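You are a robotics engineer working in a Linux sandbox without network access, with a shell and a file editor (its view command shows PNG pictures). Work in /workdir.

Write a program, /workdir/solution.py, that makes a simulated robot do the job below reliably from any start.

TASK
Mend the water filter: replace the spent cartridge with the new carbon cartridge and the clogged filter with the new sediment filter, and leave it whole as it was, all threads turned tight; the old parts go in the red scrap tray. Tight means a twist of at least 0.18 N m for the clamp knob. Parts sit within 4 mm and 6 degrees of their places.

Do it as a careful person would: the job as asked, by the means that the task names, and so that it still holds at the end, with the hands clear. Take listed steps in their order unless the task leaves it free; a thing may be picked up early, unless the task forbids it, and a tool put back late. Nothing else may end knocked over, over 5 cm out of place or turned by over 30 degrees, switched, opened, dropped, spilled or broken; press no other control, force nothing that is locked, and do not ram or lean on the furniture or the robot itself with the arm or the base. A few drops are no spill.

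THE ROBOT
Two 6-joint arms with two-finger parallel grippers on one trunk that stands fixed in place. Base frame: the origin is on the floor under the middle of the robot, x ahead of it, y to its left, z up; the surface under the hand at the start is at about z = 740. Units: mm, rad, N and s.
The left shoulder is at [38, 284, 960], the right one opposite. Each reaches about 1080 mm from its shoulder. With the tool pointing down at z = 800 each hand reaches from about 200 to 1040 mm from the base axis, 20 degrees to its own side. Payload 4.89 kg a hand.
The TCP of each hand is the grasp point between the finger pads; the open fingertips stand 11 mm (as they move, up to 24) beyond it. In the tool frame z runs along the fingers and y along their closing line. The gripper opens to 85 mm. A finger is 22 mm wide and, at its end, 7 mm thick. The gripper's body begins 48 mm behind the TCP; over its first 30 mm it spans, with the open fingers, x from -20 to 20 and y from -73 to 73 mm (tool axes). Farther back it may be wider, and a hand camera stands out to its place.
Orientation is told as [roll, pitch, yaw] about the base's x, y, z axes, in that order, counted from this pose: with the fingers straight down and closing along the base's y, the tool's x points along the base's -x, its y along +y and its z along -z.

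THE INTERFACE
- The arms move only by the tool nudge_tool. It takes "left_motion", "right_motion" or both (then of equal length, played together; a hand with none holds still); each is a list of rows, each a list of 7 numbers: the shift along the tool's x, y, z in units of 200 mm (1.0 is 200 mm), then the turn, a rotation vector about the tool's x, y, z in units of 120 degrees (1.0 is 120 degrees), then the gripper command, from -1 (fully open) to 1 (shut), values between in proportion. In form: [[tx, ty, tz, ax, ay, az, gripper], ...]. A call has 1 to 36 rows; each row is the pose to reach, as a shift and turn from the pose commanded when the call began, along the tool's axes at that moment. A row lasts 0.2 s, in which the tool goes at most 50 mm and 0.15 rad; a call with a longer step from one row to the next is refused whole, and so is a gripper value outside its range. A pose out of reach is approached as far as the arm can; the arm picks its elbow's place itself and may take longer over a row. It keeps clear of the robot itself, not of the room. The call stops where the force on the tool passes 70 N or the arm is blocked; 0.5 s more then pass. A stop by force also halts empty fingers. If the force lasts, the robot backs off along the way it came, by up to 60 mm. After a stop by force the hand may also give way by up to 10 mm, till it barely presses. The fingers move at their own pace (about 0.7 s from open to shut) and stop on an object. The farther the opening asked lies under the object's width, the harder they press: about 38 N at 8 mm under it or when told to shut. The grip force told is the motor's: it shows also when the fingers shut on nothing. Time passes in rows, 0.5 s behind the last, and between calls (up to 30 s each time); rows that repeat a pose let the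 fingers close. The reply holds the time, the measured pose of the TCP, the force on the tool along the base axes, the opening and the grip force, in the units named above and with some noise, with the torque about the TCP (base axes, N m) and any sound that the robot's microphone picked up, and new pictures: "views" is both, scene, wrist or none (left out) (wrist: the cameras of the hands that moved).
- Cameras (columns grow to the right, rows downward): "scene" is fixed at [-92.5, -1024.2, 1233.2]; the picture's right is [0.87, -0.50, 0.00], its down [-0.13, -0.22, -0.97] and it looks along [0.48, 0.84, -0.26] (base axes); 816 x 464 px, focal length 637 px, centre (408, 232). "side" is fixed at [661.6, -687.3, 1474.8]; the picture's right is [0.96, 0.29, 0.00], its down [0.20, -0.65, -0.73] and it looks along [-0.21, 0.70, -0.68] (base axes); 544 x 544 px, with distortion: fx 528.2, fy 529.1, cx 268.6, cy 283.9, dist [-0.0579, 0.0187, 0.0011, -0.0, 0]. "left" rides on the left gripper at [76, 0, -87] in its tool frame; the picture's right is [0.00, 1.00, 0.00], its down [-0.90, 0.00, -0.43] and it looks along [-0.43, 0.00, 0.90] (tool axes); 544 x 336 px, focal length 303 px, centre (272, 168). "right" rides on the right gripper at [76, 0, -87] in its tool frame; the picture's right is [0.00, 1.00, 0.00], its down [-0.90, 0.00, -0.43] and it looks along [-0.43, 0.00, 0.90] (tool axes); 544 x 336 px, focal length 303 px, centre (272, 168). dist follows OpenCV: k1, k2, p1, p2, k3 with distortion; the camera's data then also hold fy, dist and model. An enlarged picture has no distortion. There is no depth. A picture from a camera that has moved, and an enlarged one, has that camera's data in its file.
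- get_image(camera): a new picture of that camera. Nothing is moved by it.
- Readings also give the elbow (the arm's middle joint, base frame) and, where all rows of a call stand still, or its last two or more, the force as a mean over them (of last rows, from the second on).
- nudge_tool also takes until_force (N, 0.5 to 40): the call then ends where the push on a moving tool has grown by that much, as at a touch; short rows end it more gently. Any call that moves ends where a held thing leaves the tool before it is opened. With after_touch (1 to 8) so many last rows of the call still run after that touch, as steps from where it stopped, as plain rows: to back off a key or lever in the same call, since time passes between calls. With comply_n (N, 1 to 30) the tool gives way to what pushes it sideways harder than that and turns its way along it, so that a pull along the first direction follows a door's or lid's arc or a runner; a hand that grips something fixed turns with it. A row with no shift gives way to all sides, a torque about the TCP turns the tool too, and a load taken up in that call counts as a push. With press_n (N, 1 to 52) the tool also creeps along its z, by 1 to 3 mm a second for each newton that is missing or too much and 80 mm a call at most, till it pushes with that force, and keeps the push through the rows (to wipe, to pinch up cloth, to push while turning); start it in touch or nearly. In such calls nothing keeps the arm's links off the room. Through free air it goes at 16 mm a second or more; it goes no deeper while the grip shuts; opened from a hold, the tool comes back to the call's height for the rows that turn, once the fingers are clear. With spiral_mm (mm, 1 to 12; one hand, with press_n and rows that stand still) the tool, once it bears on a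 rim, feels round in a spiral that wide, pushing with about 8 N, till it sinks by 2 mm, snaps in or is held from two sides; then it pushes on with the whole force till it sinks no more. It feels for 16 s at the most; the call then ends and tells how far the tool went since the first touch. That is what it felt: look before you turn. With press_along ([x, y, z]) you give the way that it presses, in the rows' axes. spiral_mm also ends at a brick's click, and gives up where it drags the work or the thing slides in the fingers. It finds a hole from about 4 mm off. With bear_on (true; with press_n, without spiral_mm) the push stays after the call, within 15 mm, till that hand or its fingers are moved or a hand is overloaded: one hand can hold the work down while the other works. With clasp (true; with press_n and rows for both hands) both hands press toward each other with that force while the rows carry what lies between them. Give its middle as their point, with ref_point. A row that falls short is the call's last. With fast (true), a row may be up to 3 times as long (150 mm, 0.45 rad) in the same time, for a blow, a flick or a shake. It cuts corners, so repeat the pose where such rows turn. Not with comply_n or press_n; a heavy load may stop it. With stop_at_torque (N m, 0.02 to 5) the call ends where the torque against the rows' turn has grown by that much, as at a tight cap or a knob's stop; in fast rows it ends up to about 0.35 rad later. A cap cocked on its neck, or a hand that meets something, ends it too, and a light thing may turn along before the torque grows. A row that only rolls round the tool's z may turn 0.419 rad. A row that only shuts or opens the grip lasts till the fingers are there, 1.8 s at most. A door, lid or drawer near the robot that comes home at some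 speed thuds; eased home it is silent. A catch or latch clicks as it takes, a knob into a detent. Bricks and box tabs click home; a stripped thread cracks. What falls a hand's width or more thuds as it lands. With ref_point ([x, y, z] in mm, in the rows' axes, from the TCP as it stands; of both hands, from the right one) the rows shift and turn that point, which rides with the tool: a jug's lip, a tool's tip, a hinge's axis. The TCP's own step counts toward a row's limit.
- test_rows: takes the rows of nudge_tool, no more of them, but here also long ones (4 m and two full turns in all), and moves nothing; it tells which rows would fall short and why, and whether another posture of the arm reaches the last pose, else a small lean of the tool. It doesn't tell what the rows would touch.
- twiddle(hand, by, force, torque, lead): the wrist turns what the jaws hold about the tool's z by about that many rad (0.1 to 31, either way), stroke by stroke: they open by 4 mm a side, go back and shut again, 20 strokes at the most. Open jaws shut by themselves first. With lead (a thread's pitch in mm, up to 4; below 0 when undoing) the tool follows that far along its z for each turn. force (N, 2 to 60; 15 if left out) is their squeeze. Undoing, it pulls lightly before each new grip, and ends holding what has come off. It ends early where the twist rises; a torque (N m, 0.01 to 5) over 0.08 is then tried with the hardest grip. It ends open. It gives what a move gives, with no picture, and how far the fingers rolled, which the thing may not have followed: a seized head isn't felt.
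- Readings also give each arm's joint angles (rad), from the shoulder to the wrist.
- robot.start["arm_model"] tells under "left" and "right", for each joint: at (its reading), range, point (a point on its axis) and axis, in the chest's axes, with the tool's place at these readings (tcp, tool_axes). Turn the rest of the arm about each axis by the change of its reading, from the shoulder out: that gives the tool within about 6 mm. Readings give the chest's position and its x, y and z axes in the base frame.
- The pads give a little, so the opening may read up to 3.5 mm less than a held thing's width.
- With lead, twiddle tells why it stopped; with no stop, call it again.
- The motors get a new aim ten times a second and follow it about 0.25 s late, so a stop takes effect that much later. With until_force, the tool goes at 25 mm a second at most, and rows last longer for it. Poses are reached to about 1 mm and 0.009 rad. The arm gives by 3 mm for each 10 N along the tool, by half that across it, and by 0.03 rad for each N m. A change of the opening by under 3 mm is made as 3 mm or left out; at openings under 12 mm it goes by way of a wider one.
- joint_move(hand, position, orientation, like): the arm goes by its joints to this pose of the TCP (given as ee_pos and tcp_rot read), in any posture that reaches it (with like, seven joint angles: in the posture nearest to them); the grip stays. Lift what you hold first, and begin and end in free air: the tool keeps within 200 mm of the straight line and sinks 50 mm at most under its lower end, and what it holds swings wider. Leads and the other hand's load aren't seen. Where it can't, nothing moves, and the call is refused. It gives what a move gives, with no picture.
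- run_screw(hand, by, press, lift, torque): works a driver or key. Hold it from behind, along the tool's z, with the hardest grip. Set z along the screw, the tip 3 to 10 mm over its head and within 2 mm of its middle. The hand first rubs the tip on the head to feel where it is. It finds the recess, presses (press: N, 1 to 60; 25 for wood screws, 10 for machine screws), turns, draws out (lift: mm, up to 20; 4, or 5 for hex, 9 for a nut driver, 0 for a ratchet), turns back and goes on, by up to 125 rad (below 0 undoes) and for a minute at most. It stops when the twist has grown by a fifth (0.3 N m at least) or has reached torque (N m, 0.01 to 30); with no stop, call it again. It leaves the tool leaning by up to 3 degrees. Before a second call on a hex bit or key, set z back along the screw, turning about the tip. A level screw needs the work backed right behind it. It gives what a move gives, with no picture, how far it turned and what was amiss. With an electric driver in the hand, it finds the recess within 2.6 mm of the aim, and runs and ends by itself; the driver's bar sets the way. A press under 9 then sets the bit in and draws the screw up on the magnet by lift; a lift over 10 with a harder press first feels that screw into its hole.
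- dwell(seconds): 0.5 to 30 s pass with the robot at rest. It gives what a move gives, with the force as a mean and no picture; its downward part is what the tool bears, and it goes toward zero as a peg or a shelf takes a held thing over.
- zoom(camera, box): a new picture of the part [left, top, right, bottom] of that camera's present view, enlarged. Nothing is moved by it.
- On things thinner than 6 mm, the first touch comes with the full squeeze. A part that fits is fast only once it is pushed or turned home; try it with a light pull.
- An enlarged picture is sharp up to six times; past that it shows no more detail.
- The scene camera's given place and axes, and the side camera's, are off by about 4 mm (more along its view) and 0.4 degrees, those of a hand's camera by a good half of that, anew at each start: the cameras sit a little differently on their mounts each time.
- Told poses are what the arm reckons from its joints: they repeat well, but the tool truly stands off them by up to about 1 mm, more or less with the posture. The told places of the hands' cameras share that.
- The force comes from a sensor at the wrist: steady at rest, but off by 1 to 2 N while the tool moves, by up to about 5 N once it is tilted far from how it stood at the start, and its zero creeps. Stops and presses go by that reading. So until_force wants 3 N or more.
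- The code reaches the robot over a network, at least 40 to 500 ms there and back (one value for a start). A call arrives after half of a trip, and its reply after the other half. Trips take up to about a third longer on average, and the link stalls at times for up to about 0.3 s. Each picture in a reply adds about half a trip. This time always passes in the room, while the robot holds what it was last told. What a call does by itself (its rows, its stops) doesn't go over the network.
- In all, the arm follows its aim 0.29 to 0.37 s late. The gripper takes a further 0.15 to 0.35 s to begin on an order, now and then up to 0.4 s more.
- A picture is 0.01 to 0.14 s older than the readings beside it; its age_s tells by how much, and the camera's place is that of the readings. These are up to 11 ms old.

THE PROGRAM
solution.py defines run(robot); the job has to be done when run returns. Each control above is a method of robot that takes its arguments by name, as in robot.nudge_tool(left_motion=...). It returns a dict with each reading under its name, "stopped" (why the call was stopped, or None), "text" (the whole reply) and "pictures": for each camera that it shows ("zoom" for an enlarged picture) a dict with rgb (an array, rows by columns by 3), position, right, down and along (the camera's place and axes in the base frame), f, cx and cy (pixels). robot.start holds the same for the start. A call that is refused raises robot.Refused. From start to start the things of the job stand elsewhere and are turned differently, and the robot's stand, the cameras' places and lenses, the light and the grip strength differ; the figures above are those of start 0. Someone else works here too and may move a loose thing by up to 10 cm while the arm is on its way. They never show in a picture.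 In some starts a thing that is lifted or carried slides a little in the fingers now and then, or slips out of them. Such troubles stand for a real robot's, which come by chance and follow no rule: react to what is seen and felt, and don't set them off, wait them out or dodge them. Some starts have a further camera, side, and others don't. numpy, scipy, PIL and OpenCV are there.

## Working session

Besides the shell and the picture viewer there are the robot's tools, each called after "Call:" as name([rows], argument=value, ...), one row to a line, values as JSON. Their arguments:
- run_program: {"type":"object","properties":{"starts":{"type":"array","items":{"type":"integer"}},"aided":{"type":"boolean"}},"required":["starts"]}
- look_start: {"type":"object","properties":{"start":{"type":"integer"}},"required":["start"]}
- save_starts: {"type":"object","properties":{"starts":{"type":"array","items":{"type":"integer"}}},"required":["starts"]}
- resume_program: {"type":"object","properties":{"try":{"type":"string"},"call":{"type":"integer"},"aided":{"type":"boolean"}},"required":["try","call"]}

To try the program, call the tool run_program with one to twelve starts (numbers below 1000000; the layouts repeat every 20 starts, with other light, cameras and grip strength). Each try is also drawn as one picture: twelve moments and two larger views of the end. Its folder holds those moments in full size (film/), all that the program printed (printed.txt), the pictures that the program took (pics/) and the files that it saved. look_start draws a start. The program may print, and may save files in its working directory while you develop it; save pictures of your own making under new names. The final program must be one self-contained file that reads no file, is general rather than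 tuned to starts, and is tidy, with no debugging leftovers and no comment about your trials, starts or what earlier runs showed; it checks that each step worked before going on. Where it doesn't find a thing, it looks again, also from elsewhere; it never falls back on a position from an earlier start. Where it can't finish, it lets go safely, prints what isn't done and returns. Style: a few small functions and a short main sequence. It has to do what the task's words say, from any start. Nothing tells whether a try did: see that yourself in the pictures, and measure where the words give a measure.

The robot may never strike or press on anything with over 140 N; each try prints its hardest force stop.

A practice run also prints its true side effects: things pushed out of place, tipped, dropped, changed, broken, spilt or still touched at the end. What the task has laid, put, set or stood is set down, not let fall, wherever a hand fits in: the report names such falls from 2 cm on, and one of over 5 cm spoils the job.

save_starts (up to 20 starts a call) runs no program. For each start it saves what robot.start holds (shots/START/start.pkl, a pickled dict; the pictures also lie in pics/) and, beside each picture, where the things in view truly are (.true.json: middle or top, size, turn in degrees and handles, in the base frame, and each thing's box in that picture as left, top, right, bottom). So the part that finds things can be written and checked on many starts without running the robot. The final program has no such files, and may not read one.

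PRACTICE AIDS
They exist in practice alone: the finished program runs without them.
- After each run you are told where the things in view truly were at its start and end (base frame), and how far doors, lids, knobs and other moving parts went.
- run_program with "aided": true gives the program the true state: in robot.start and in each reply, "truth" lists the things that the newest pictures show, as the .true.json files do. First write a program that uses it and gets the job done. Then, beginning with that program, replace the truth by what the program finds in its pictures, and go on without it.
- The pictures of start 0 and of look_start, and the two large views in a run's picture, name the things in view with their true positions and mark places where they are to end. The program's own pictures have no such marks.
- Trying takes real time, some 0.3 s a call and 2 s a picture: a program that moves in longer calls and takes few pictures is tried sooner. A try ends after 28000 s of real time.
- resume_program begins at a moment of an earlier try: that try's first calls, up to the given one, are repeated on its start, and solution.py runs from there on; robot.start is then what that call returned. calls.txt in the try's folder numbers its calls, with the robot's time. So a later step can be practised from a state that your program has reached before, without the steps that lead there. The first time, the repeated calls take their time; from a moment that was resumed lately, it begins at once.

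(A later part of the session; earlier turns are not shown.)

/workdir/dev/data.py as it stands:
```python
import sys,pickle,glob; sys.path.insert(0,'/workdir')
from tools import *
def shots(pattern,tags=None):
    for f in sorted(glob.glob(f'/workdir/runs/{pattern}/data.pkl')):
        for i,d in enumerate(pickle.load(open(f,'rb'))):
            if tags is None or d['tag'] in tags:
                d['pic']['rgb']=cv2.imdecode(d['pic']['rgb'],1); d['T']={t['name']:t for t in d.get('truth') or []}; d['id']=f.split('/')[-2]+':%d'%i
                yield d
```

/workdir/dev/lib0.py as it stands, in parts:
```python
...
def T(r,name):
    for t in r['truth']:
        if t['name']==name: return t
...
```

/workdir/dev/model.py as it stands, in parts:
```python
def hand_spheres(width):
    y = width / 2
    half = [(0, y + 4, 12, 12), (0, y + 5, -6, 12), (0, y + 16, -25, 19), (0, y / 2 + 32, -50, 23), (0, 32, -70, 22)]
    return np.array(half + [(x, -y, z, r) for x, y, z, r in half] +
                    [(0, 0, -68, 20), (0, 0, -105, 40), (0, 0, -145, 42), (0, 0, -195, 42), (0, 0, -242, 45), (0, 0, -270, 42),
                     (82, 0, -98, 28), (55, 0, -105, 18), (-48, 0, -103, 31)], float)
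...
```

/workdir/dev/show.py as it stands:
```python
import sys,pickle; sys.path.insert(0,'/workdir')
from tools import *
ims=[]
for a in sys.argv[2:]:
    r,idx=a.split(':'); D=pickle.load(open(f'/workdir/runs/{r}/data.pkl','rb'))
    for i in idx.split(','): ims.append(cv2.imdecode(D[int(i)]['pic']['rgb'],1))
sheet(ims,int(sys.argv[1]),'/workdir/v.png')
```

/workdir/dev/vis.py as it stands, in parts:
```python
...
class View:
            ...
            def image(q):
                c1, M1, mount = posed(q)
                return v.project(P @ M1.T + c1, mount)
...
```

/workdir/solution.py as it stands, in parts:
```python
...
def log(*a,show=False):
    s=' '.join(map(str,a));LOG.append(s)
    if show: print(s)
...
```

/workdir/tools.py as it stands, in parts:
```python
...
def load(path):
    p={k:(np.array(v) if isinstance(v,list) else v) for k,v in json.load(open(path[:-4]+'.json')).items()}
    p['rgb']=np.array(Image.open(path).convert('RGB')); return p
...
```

View /workdir/v.png

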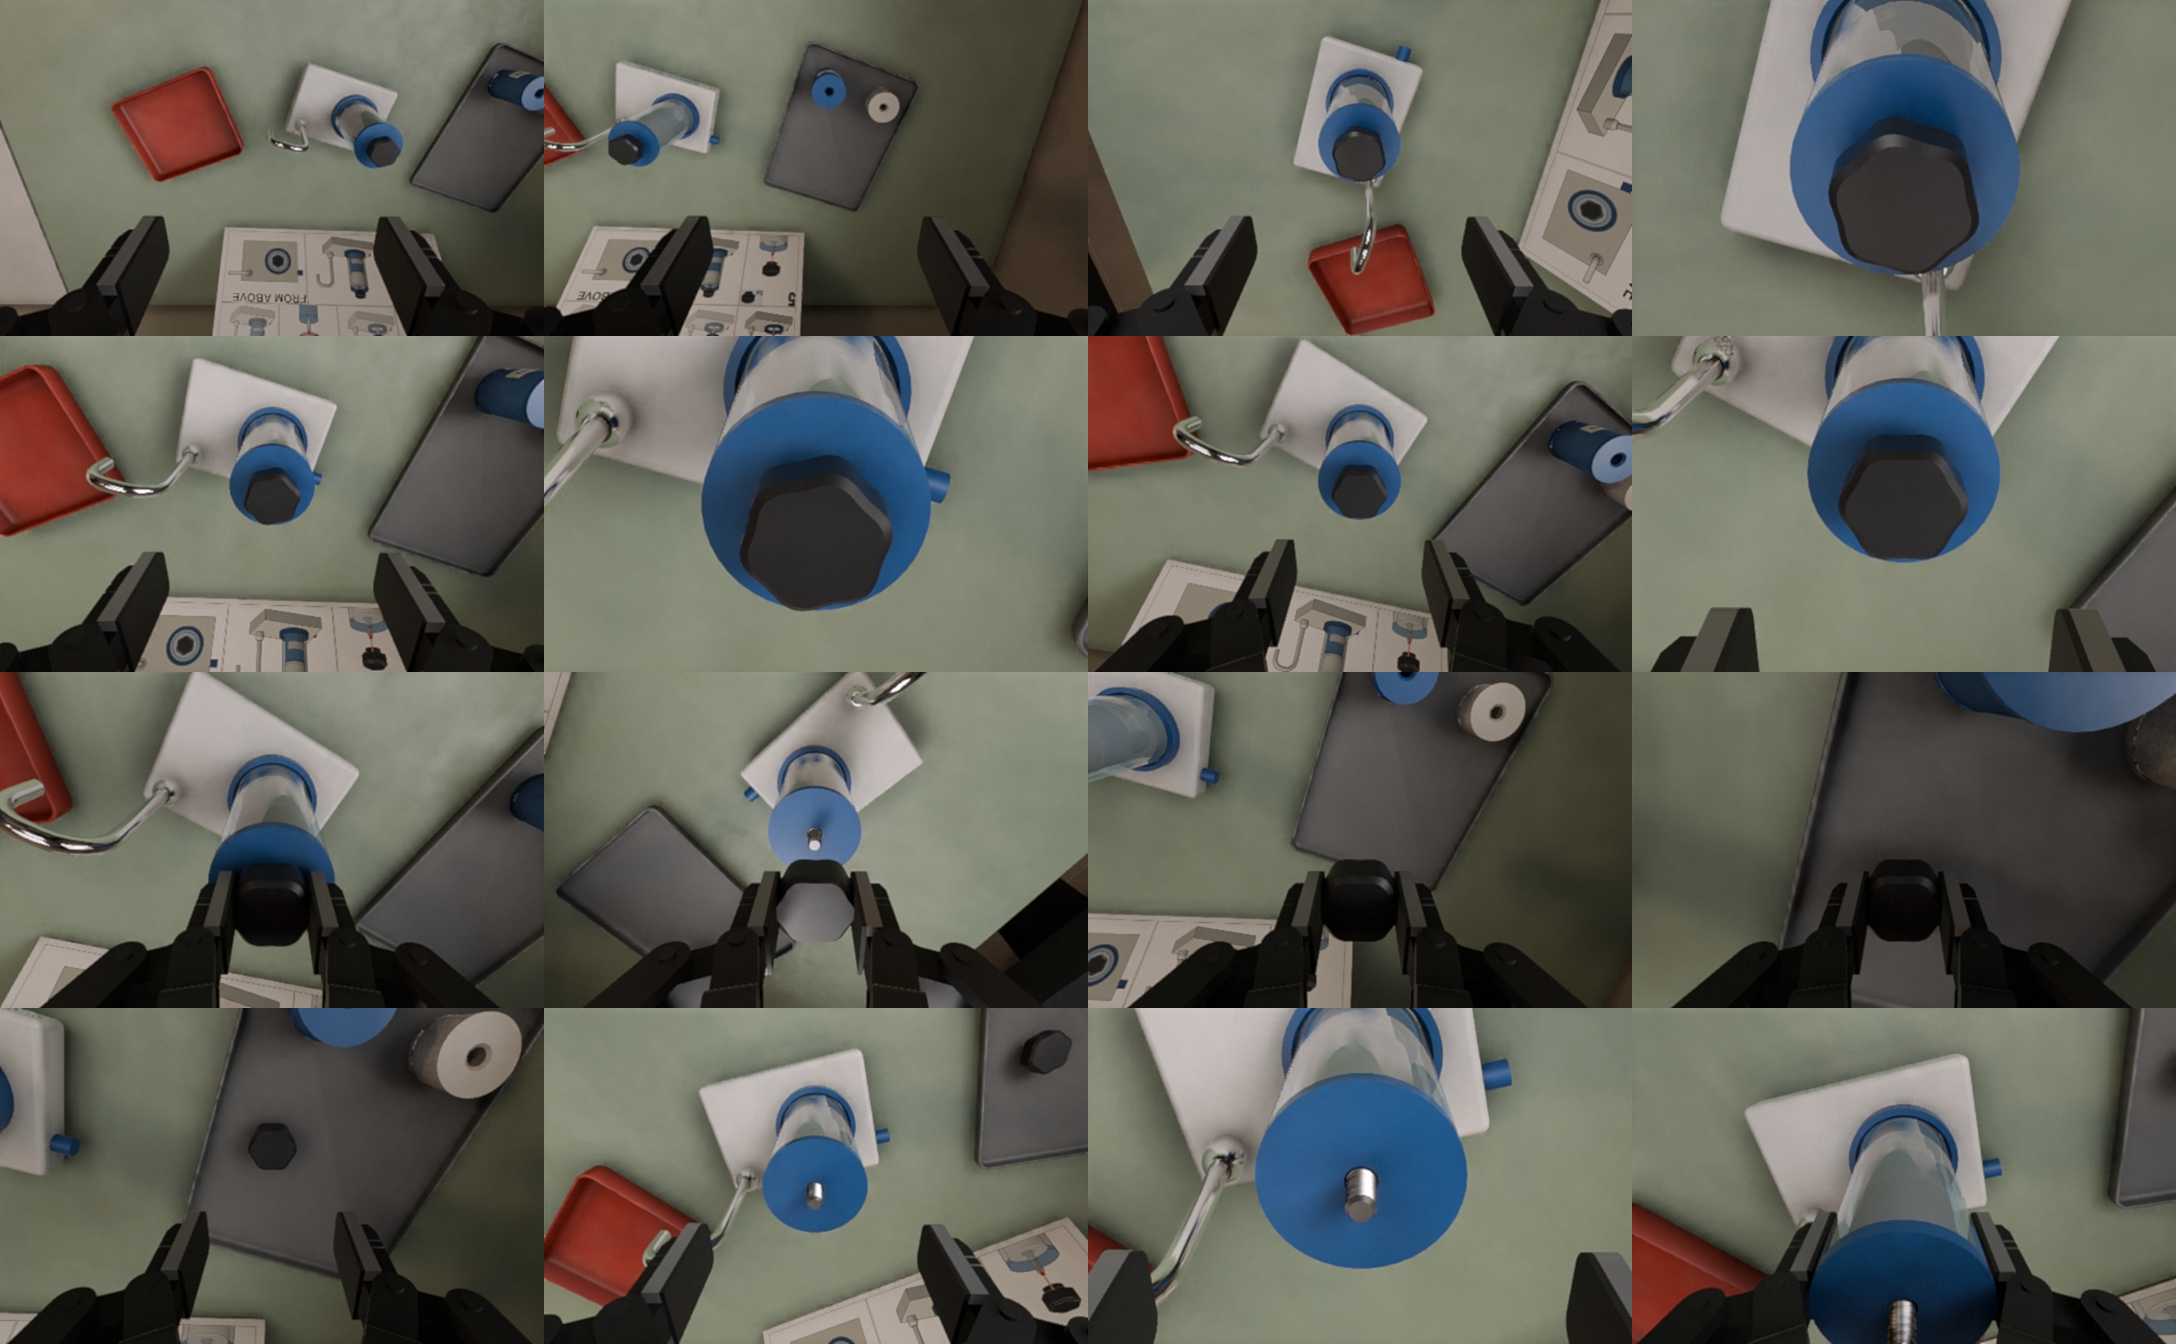

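```bash
cd /workdir/dev && python3 show.py 4 011_start12:22,25,26,28,29,32,33,35,36,40,42,45,46,47,49,52,53,54,56,59,60,61,66,68
```

```text
(no output)
```

View /workdir/v.png

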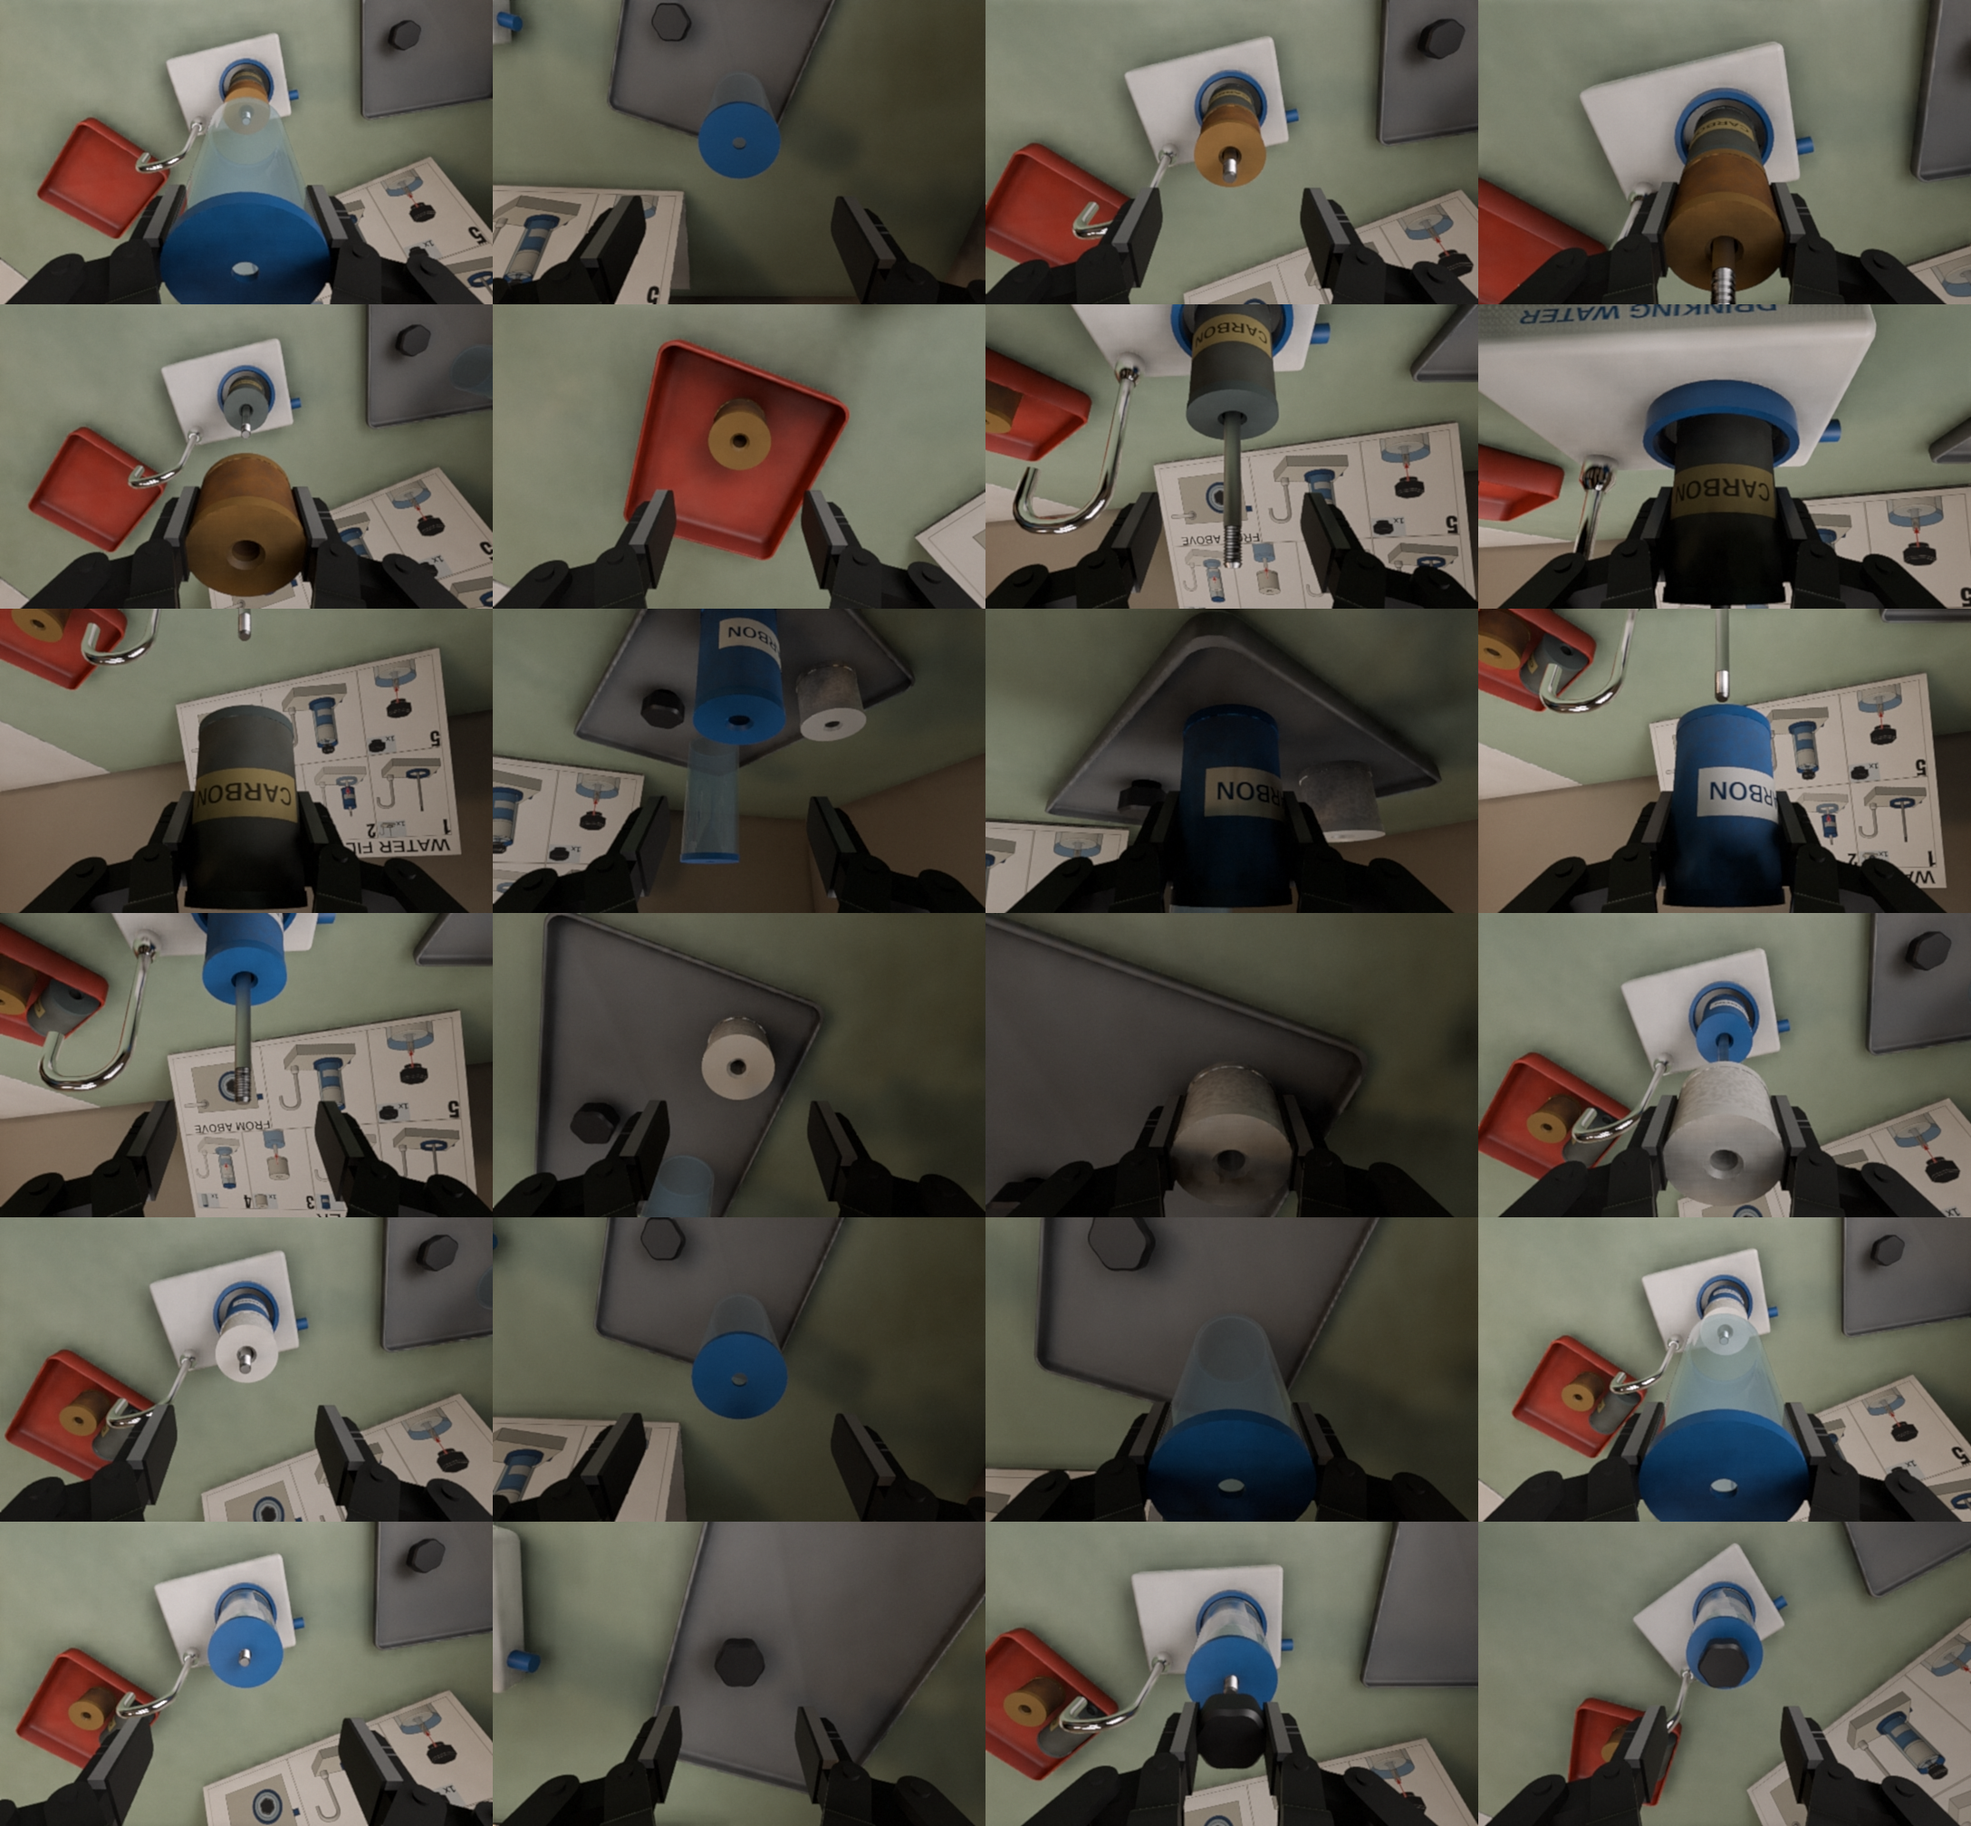

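```bash
cd /workdir/dev
cat > see.py <<'E'
import cv2
import numpy as np
from scipy.spatial.transform import Rotation

UP = np.array([0., 0., 1.])
EYE = np.eye(3)


def unit(v):
    return v / (np.linalg.norm(v, axis=-1, keepdims=True) + 1e-12)


def turn(degrees):
    return Rotation.from_rotvec(np.radians(degrees)).as_matrix()


def polygon(radius, sides=24, z=0):
    a = np.arange(sides) * 2 * np.pi / sides
    return np.c_[radius * np.cos(a), radius * np.sin(a), np.full(sides, z)]


def rectangle(x, y):
    return np.array([[x, y, 0], [-x, y, 0], [-x, -y, 0], [x, -y, 0]], float)


def grid(x, y, step):
    return np.array([(a, b, 0) for a in np.arange(-x, x + .1, step) for b in np.arange(-y, y + .1, step)])


def prism(corners, low, high):
    side = np.roll(corners, -1, 0) - corners
    along, up = unit(side), np.tile(UP, (len(side), 1))
    out = np.cross(along, UP)
    shares = np.linspace(.15, .85, 48 // len(side)) if len(side) < 12 else [.5]
    edges = [(corners + s * side + z * UP, along, out, way * up) for s in shares for z, way in ((low, -1), (high, 1))]
    edges += [(corners + z * UP, up, out, np.roll(out, 1, 0)) for z in np.arange(low + 4, high - 3, 8)]
    return np.concatenate(edges, axis=1)


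def contrast(a, b):
    return np.linalg.norm(a - b, axis=-1) / ((a + b).mean(-1) / 2 + 10)


class View:
    def __init__(self, picture, mount=np.zeros(6), white=None, hidden=()):
        self.f, self.centre = picture['f'], np.array([picture['cx'], picture['cy']]) - .5
        self.eye, self.axes = np.array(picture['position']), np.array([picture[k] for k in ('right', 'down', 'along')])
        self.eye, self.axes = self.mounted(mount)
        self.rgb = cv2.GaussianBlur(picture['rgb'].astype(np.float32) + 4, (0, 0), .8)
        self.white = np.median(self.rgb[:200], (0, 1)) if white is None else white
        self.free = np.pad(np.ones(np.array(self.rgb.shape[:2]) - 6, np.float32), 3)
        for *c, r in hidden:
            if self.depth(c) > r:
                cv2.circle(self.free, self.project(c).astype(int).tolist(), int(r * self.f / self.depth(c)), 0, -1)

    def mounted(self, mount):
        return self.eye + mount[:3] @ self.axes, turn(mount[3:]) @ self.axes

    def depth(self, points):
        return (points - self.eye) @ self.axes[2]

    def project(self, points, mount=np.zeros(6)):
        eye, axes = self.mounted(mount)
        d = (points - eye) @ axes.T
        return self.centre + self.f * d[..., :2] / np.maximum(d[..., 2:], 1)

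    def sample(self, image, uv):
        flat = uv.reshape(1, -1, 2).astype(np.float32)
        pieces = np.array_split(flat, flat.shape[1] // 30000 + 1, 1)
        values = np.concatenate([cv2.remap(image, p, None, cv2.INTER_LINEAR)[0] for p in pieces])
        return values.reshape(uv.shape[:-1] + image.shape[2:])

    def outline(self, shape, place, axes):
        points, along, one, other = shape @ axes.T
        front = [((self.eye - points - place) * n).sum(-1) > 0 for n in (one, other)]
        shown = (front[0] != front[1]) | (front[0] & ((one * other).sum(-1) < .1))
        return shape[:, shown]

    def normals(self, shape, places, axes):
        points = shape[0] @ axes.T + places[..., None, :]
        uv = self.project(points)
        normal = unit(self.project(points + shape[1] @ axes.T) - uv)[..., ::-1] * [1, -1]
        return uv, normal * self.f / np.maximum(self.depth(points), 1)[..., None]
E
python3 - <<'E'
import sys; sys.path.insert(0,'/workdir/dev')
import glob
for f in sorted(glob.glob('/workdir/runs/011_start1[567]/log.txt')):
    L=open(f).read().split('\n')
    for i,l in enumerate(L):
        if 'MOVED' in l and 'carbon' in l: print(f[-20:],L[i-1][:100],'\n   ',l)
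E
```

```text
/011_start15/log.txt pick carbon cartridge -50 25.86359457500165 
    !! MOVED pre carbon cartridge water filter [526.0, 4.0, 827.0] -79.0 -> [490.0, 30.0, 827.0] -107.0 0 t 336.7
/011_start15/log.txt !! MOVED pre carbon cartridge water filter [526.0, 4.0, 827.0] -79.0 -> [490.0, 30.0, 827.0] -107.0  
    !! MOVED pre carbon cartridge carbon cartridge [488.0, 222.0, 781.0] -83.0 -> [514.0, 232.0, 783.0] -82.0 2 t 336.7
/011_start15/log.txt pick carbon cartridge -30 24.021029511093566 
    !! MOVED pre carbon cartridge carbon cartridge [514.0, 232.0, 783.0] -82.0 -> [538.0, 241.0, 781.0] -78.0 0 t 341.7
/011_start16/log.txt pick carbon cartridge 30 25.43005996700451 
    !! MOVED pre carbon cartridge carbon cartridge [544.0, 253.0, 781.0] -101.0 -> [585.0, 264.0, 781.0] -100.0 0 t 323.1
/011_start17/log.txt pick carbon cartridge 40 25.571994900731163 
    !! MOVED pre carbon cartridge spent cartridge [863.0, -90.0, 763.0] 180.0 -> [868.0, -90.0, 763.0] 0.0 90 t 335.5
```

```bash
cd /workdir/dev && cat > see.py <<'E'
import cv2
import numpy as np
from scipy.spatial.transform import Rotation

UP = np.array([0., 0., 1.])
STRAIGHT = np.eye(3)
TABLE = 740


def unit(v):
    return v / (np.linalg.norm(v, axis=-1, keepdims=True) + 1e-12)


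def turn(degrees):
    return Rotation.from_rotvec(np.radians(degrees)).as_matrix()


def polygon(radius, sides=24):
    a = np.arange(sides) * 2 * np.pi / sides
    return radius * np.c_[np.cos(a), np.sin(a), 0 * a]


def rectangle(x, y):
    return np.array([[x, y, 0], [-x, y, 0], [-x, -y, 0], [x, -y, 0]], float)


def grid(x, y, step):
    return np.mgrid[-x:x + .1:step, -y:y + .1:step, 0:1].reshape(3, -1).T


def prism(corners, low, high):
    side = np.roll(corners, -1, 0) - corners
    along, up = unit(side), np.tile(UP, (len(side), 1))
    out = np.cross(along, UP)
    shares = np.linspace(.15, .85, 36 // len(side)) if len(side) < 12 else [0, .5]
    edges = [(corners + s * side + z * UP, along, out, way * up) for s in shares for z, way in ((low, -1), (high, 1))]
    edges += [(corners + z * UP, up, out, np.roll(out, 1, 0)) for z in np.arange(low + 4, high - 3, 7)]
    return np.concatenate(edges, axis=1)


def contrast(a, b):
    return np.linalg.norm(a - b, axis=-1) / ((a + b).mean(-1) / 2 + 10)


class View:
    def __init__(self, picture, mount=np.zeros(6), white=None, hidden=()):
        self.f, self.centre = picture['f'], np.array([picture['cx'], picture['cy']]) - .5
        self.eye, self.axes = np.array(picture['position']), np.array([picture[k] for k in ('right', 'down', 'along')])
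        self.eye, self.axes = self.mounted(mount)
        self.rgb = cv2.GaussianBlur(picture['rgb'].astype(np.float32) + 4, (0, 0), .8)
        self.white = np.median(self.rgb[:200], (0, 1)) if white is None else white
        self.free = np.pad(np.ones(np.array(self.rgb.shape[:2]) - 6, np.float32), 3)
        for *c, r in hidden:
            if self.depth(c) > r:
                cv2.circle(self.free, self.project(c).astype(int).tolist(), int(r * self.f / self.depth(c)), 0, -1)

    def mounted(self, mount):
        return self.eye + mount[:3] @ self.axes, turn(mount[3:]) @ self.axes

    def depth(self, points):
        return (points - self.eye) @ self.axes[2]

    def project(self, points, mount=np.zeros(6)):
        eye, axes = self.mounted(mount)
        d = (points - eye) @ axes.T
        return self.centre + self.f * d[..., :2] / np.maximum(d[..., 2:], 1)

    def sample(self, image, uv):
        flat = np.r_[uv.reshape(-1, 2), [[0, 0]]].astype(np.float32)[None]
        pieces = np.array_split(flat, flat.shape[1] // 30000 + 1, 1)
        values = np.concatenate([cv2.remap(image, p, None, cv2.INTER_LINEAR)[0] for p in pieces])
        return values[:-1].reshape(uv.shape[:-1] + image.shape[2:])

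    def outline(self, shape, places, axes):
        points, along, one, other = shape @ axes.T
        front = [(self.eye - places) @ n.T > (points * n).sum(1) for n in (one, other)]
        owner, i = np.nonzero((front[0] != front[1]) | (front[0] & ((one * other).sum(1) < .1)))
        points = points[i] + places[owner]
        uv = self.project(points)
        normal = unit(self.project(points + along[i]) - uv)[:, ::-1] * [1, -1]
        return owner, shape[0, i], uv, normal, self.f / np.maximum(self.depth(points), 1)[:, None]


def match(view, shape, places, axes, blur):
    owner, _, uv, normal, scale = view.outline(shape, places, axes)
    step = normal * (blur * scale + 1)
    across, along = (contrast(view.sample(view.rgb, uv + d), view.sample(view.rgb, uv - d)) for d in (step, step[:, ::-1] * [1, -1]))
    seen = view.sample(view.free, uv)
    found, free, whole = (np.bincount(owner, w, len(places)) for w in (np.clip((across - along) / .1, 0, 1) * seen, seen, None))
    return found / np.maximum(free, .6 * whole + 1)


def nearest_edges(view, uv, step):
    spots = uv[:, None] + np.arange(-12, 13)[:, None] * step[:, None]
    line = view.sample(view.rgb, spots)
    slope = contrast(line[:, 2:], line[:, :-2]) * (view.sample(view.free, spots).min(1, keepdims=True) > .99)
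    k = (slope[:, 1:-1] * np.exp(-(np.arange(-10, 11) / 12) ** 2)).argmax(1)
    a, b, c = (slope[np.arange(len(k)), k + i] for i in range(3))
    peak = (b >= a) & (b > c)
    weight = peak * np.minimum(np.maximum(b, contrast(line[:, 0], line[:, -1])) / .2, 1)
    return k - 10 + peak * (a - c) / (a - 2 * b + c - 1e-9) / 2, weight


def fit(views, shape, place, axes, slack, reaches=(6, 4, 2.5, 1.5, 1.5)):
    slack = np.r_[slack, np.zeros(12 - len(slack))]
    change = np.zeros(12)

    def posed(q):
        return place + (q * slack)[:3], turn((q * slack)[3:6]) @ axes, (q * slack)[6:]

    def image(view, points, q):
        p, m, mount = posed(q)
        return view.project(points @ m.T + p, mount)

    for reach in reaches:
        table = []
        for view in views:
            _, points, _, normal, scale = view.outline(shape, posed(change)[0][None], posed(change)[1])
            uv = image(view, points, change)
            steps, weight = nearest_edges(view, uv, normal * scale * reach / 12)
            slopes = [((image(view, points, change + d) - uv) * normal / scale).sum(1) * 100 for d in np.eye(12) / 100]
            table.append([steps * reach / 12, weight, *slopes])
        gap, weight, *slopes = np.concatenate(table, axis=1)
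        slopes, step = np.array(slopes), np.zeros(12)
        for width in (1, .5, .3, .2, .2):
            weighted = slopes * 4 * weight / (1 + ((gap - step @ slopes) / (reach * width)) ** 2) ** 2
            step = np.linalg.solve(weighted @ slopes.T + np.eye(12), weighted @ gap - change)
        change += step
    return posed(change)


def blue(r, g, b):
    return b - r > .45


def orange(r, g, b):
    return (g - b > .25) & (r - g > .15) & (r - g < .8)


def red(r, g, b):
    return r + b - 2 * g > .5


def white(r, g, b):
    return (g > -.45) & (r + b - 2 * g > .05) & (abs(r - b) < .45)


def grey(r, g, b):
    return (g < -.15) & (r + b - 2 * g > .06) & (abs(r - b) < .45)


def dark(r, g, b):
    return (g < -.7) & (abs(r - b) < .45)


class Thing:
    def __init__(self, name, colour, radius, shape, yaws=(0,)):
        self.name, self.colour, self.radius, self.shape, self.yaws = name, colour, radius, shape, yaws
        self.place, self.axes = None, STRAIGHT


def search(view, thing, places, turns):
    colour = thing.colour(*np.log(view.rgb / view.white).transpose(2, 0, 1)) * view.free
    inside, outside = (view.sample(colour, view.project(places[:, None] + polygon(thing.radius * k, 8))).mean(1) for k in (.8, 1.8))
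    best = np.argsort(outside - 2 * inside)[:400]
    places, inside = places[best], inside[best]
    scores = np.array([match(view, thing.shape, places, axes, 2) for axes in turns]) * np.minimum(inside * 2, 1)
    i, j = np.unravel_index(scores.argmax(), scores.shape)
    return scores[i, j], places[j], turns[i]
E
cat > t2.py <<'E'
from data import *
from see import *
from model import hand_spheres
import time
mounts=pickle.load(open('mounts.pkl','rb'))
TH={'water filter':Thing('f',blue,41,np.concatenate([prism(polygon(35.5),-12,0),prism(rectangle(75,55)+[20,0,0],-42,-13)],1),range(0,360,6)),
 'red scrap tray':Thing('r',red,75,prism(rectangle(85,75),-30,0),range(-180,0,4)),
 'grey tray':Thing('g',grey,100,prism(rectangle(95,130),-14,0),range(-180,0,3)),
 'carbon cartridge':Thing('c',blue,23,prism(polygon(23),-75,0)),
 'sediment filter':Thing('s',white,23,prism(polygon(23),-42,0)),
}
ZT={'water filter':782,'red scrap tray':770,'grey tray':754,'carbon cartridge':819,'sediment filter':786}
def hid(p,R,w):
    H=hand_spheres(w)[:10]; return np.c_[p+H[:,:3]@R.T,H[:,3]]
def true(T,n):
    t=T[n]; c=np.array([*t['centre'][:2],ZT[n]])
    if n=='water filter': c=c+turn(UP*t['yaw'])@[-32.5,0,0]
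    return c,t['yaw']
if __name__=='__main__':
  res={n:[] for n in TH}
  for k,d in enumerate(shots('01[01]_*',['survey'])):
    run=d['id'].split(':')[0]
    V=View(d['pic'],mounts.get(run,[np.zeros(6)])[0],None,hid(d['p'],d['R'],d['w']))
    for n in (['red scrap tray','water filter'] if d['p'][1]<0 else ['water filter','grey tray','carbon cartridge','sediment filter']):
        th=TH[n];t0=time.time()
        s,c,M=search(V,th,grid(300,500,4)+[650,0,ZT[n]],[turn(UP*y) for y in th.yaws])
        c,M,_=fit([V],th.shape,c,M,[5,5,0,0,0,5*(len(th.yaws)>1)])
        q=match(V,th.shape,c[None],M,.7)[0]
        if n not in d['T']: print(d['id'],n,'no truth',s,q); continue
        tc,ty=true(d['T'],n); dy=(np.degrees(np.arctan2(M[1,0],M[0,0]))-ty+180)%360-180
        res[n].append([s,q,*(c-tc)[:2],dy*(len(th.yaws)>1),time.time()-t0])
        if np.abs(c-tc).max()>5: print(d['id'],n,np.round(res[n][-1],2))
  for n,r in res.items():
    r=np.array(r); print(n,len(r),'\n min',r.min(0).round(2),'\n med',np.median(r,0).round(2),'\n max',r.max(0).round(2))
E
python3 t2.py
```

```text
Traceback (most recent call last):
  File "/workdir/dev/t2.py", line 23, in <module>
    V=View(d['pic'],mounts.get(run,[np.zeros(6)])[0],None,hid(d['p'],d['R'],d['w']))
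                                                          ~~~^^^^^^^^^^^^^^^^^^^^^^
  File "/workdir/dev/t2.py", line 14, in hid
    H=hand_spheres(w)[:10]; return np.c_[p+H[:,:3]@R.T,H[:,3]]
      ~~~~~~~~~~~~^^^
  File "/workdir/dev/model.py", line 4, in hand_spheres
    return np.array(half + [(x, -y, z, r) for x, y, z, r in half] +
           ^^
NameError: name 'np' is not defined
```

```bash
cd /workdir/dev && sed -i 's/^from model import hand_spheres/exec(open("model.py").read())/' t2.py && python3 t2.py
```

```text
010_start1:0 red scrap tray [ 0.99  0.8   7.89  0.82 -0.48  0.31]
010_start4:1 grey tray [  0.98   0.96 -10.03  13.47   0.49   0.34]
010_start5:0 red scrap tray [ 0.95  0.88  8.82 -6.79 -1.12  0.34]
010_start5:0 water filter [ 0.83  0.86  6.36 -5.15 -0.73  0.85]
010_start5:1 carbon cartridge [ 0.98  0.98  5.16 -4.48  0.    0.05]
010_start5:1 sediment filter [ 6.200e-01  4.800e-01  3.198e+01 -4.678e+02  0.000e+00  5.000e-02]
010_start6:0 red scrap tray no truth 0.9472460505799944 0.9252065007422889
010_start6:1 grey tray [ 0.82  0.75  7.82 -7.42 -0.06  0.33]
010_start7:1 grey tray [ 0.97  0.93 -7.72  1.94  0.55  0.35]
010_start8:0 water filter [   0.84    0.67   12.23   69.69 -143.67    0.85]
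010_start8:1 grey tray [ 0.99  0.97  2.22  8.82 -1.94  0.32]
010_start9:0 red scrap tray [ 0.96  0.87  5.65 -0.58  2.48  0.32]
010_start9:1 sediment filter [ 9.2000e-01  9.4000e-01  5.8510e+01 -3.6103e+02  0.0000e+00  5.0000e-02]
011_start11:1 grey tray [ 0.96  0.89 -5.14 -2.67 -0.35  0.3 ]
011_start12:1 grey tray [ 0.3   0.63 -9.04 13.85  0.07  0.35]
011_start12:1 sediment filter [ 5.2000e-01  6.0000e-01  5.3970e+01 -5.1247e+02  0.0000e+00  4.0000e-02]
011_start13:0 water filter [ 0.81  0.8  -4.   -5.04 -1.78  0.89]
011_start16:1 grey tray [ 0.84  0.9   1.57 -8.72 -0.78  0.3 ]
011_start17:0 water filter [   0.59    0.48 -183.98  188.68 -140.11    0.83]
011_start17:1 grey tray no truth 0.9826293477431305 0.9082262212877831
011_start18:1 grey tray [ 0.71  0.6  27.22  8.2  -0.08  0.3 ]
011_start18:1 sediment filter [ 6.2000e-01  5.6000e-01  4.1830e+01 -2.6327e+02  0.0000e+00  5.0000e-02]
011_start19:0 red scrap tray no truth 0.964108117165104 0.9186490668404487
011_start25:1 sediment filter [ 6.4000e-01  5.5000e-01 -1.1570e+01 -2.2089e+02  0.0000e+00  4.0000e-02]
water filter 36 
 min [   0.59    0.48 -183.98   -5.15 -143.67    0.76] 
 med [ 0.83  0.81 -0.17 -0.3  -0.03  0.82] 
 max [  0.93   0.91  12.23 188.68   6.98   0.89]
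red scrap tray 16 
 min [ 0.94  0.8  -2.24 -6.79 -5.34  0.29] 
 med [ 0.96  0.9   1.55  0.24 -0.86  0.31] 
 max [1.   0.98 8.82 4.5  2.48 0.34]
grey tray 17 
 min [  0.3    0.6  -10.03  -8.72  -1.94   0.3 ] 
 med [ 0.98  0.95 -1.93  2.75 -0.06  0.34] 
 max [ 1.    0.99 27.22 13.85  0.81  0.37]
carbon cartridge 18 
 min [ 0.94  0.95 -2.28 -4.48  0.    0.04] 
 med [ 0.97  0.98  0.07 -0.16  0.    0.05] 
 max [1.   1.   5.16 4.66 0.   0.05]
sediment filter 18 
 min [ 5.2000e-01  4.8000e-01 -1.1570e+01 -5.1247e+02  0.0000e+00  4.0000e-02] 
 med [ 0.93  0.97  0.74 -0.27  0.    0.05] 
 max [ 1.    1.   58.51  3.81  0.    0.06]
```

```bash
cd /workdir/dev && python3 show.py 3 010_start5:1 010_start9:1 011_start12:1 011_start18:1 011_start25:1 010_start4:1 010_start8:0 011_start17:0 010_start5:0; python3 - <<'E'
exec(open('t2.py').read().split("if __name__")[0])
for d in shots('01[01]_*',['survey']):
    if d['p'][1]<0: continue
    V=View(d['pic']); out=[]
    for n,off in (('sediment filter',polygon(16,8)),('grey tray',polygon(50,8)+[0,0,-10]),('carbon cartridge',polygon(16,8))):
        if n not in d['T']: continue
        c,_=true(d['T'],n); r,g,b=np.median(np.log(V.sample(V.rgb,V.project(c+off))/V.white),0); out.append('%s g%.2f r-b %.2f mag %.2f'%(n[:4],g,r-b,r+b-2*g))
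    print(d['id'],V.white.round(0),out)
E
```

```text
010_start1:1 [102. 100.  85.] ['sedi g0.42 r-b -0.06 mag 0.12', 'grey g-0.14 r-b -0.07 mag 0.16', 'carb g-0.18 r-b -1.08 mag -0.05']
010_start10:1 [108. 105.  86.] ['sedi g0.39 r-b -0.11 mag 0.18', 'grey g-0.19 r-b -0.12 mag 0.19', 'carb g-0.19 r-b -1.00 mag 0.05']
010_start4:1 [113. 108.  83.] ['sedi g0.42 r-b -0.15 mag 0.19', 'grey g-0.19 r-b -0.09 mag 0.19', 'carb g-0.18 r-b -1.15 mag 0.01']
010_start5:1 [124. 121.  99.] ['sedi g0.31 r-b -0.12 mag 0.16', 'grey g-0.17 r-b -0.10 mag 0.15', 'carb g-0.22 r-b -0.98 mag 0.08']
010_start6:1 [109.  99.  81.] ['sedi g0.47 r-b -0.15 mag 0.06', 'grey g-0.20 r-b -0.16 mag 0.04', 'carb g0.24 r-b -1.29 mag -0.17']
010_start7:1 [92. 86. 70.] ['sedi g0.46 r-b -0.08 mag 0.14', 'grey g-0.22 r-b -0.11 mag 0.17', 'carb g-0.22 r-b -1.09 mag -0.01']
010_start8:1 [110. 101.  79.] ['sedi g0.49 r-b -0.08 mag 0.15', 'grey g-0.15 r-b -0.10 mag 0.17', 'carb g-0.14 r-b -1.10 mag 0.01']
010_start9:1 [92. 88. 70.] ['sedi g0.57 r-b -0.11 mag 0.12', 'grey g-0.14 r-b -0.08 mag 0.13', 'carb g-0.02 r-b -1.14 mag -0.04']
011_start11:1 [90. 84. 67.] ['sedi g0.53 r-b -0.11 mag 0.14', 'grey g-0.17 r-b -0.11 mag 0.16', 'carb g-0.05 r-b -1.18 mag 0.00']
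011_start12:1 [88. 86. 82.] ['sedi g0.49 r-b 0.08 mag 0.02', 'grey g-0.07 r-b -0.08 mag 0.04', 'carb g0.02 r-b -1.01 mag -0.13']
011_start13:1 [106. 101.  82.] ['sedi g0.41 r-b -0.10 mag 0.16', 'grey g-0.16 r-b -0.10 mag 0.17', 'carb g-0.19 r-b -1.06 mag 0.03']
011_start14:1 [92. 85. 63.] ['sedi g0.45 r-b -0.13 mag 0.16', 'grey g-0.22 r-b -0.16 mag 0.17', 'carb g-0.21 r-b -1.30 mag -0.03']
011_start15:1 [101. 100.  86.] ['sedi g0.56 r-b -0.13 mag 0.12', 'grey g-0.09 r-b -0.09 mag 0.12', 'carb g0.03 r-b -1.03 mag -0.02']
011_start16:1 [160. 154. 138.] ['sedi g0.35 r-b -0.08 mag 0.06', 'grey g-0.18 r-b -0.12 mag 0.05', 'carb g0.10 r-b -0.94 mag -0.08']
011_start17:1 [120. 119. 105.] ['sedi g0.22 r-b -0.08 mag 0.09', 'carb g-0.33 r-b -1.32 mag -0.24']
011_start18:1 [81. 78. 61.] ['sedi g0.58 r-b -0.11 mag 0.16', 'grey g-0.03 r-b -0.17 mag 0.13', 'carb g0.06 r-b -1.18 mag -0.01']
011_start19:1 [102. 100.  81.] ['sedi g0.38 r-b -0.08 mag 0.16', 'grey g-0.27 r-b -0.10 mag 0.16', 'carb g-0.30 r-b -1.23 mag -0.07']
011_start25:1 [ 99. 102.  86.] ['sedi g0.43 r-b -0.09 mag 0.15', 'grey g-0.18 r-b -0.09 mag 0.17', 'carb g-0.16 r-b -1.05 mag 0.00']
```

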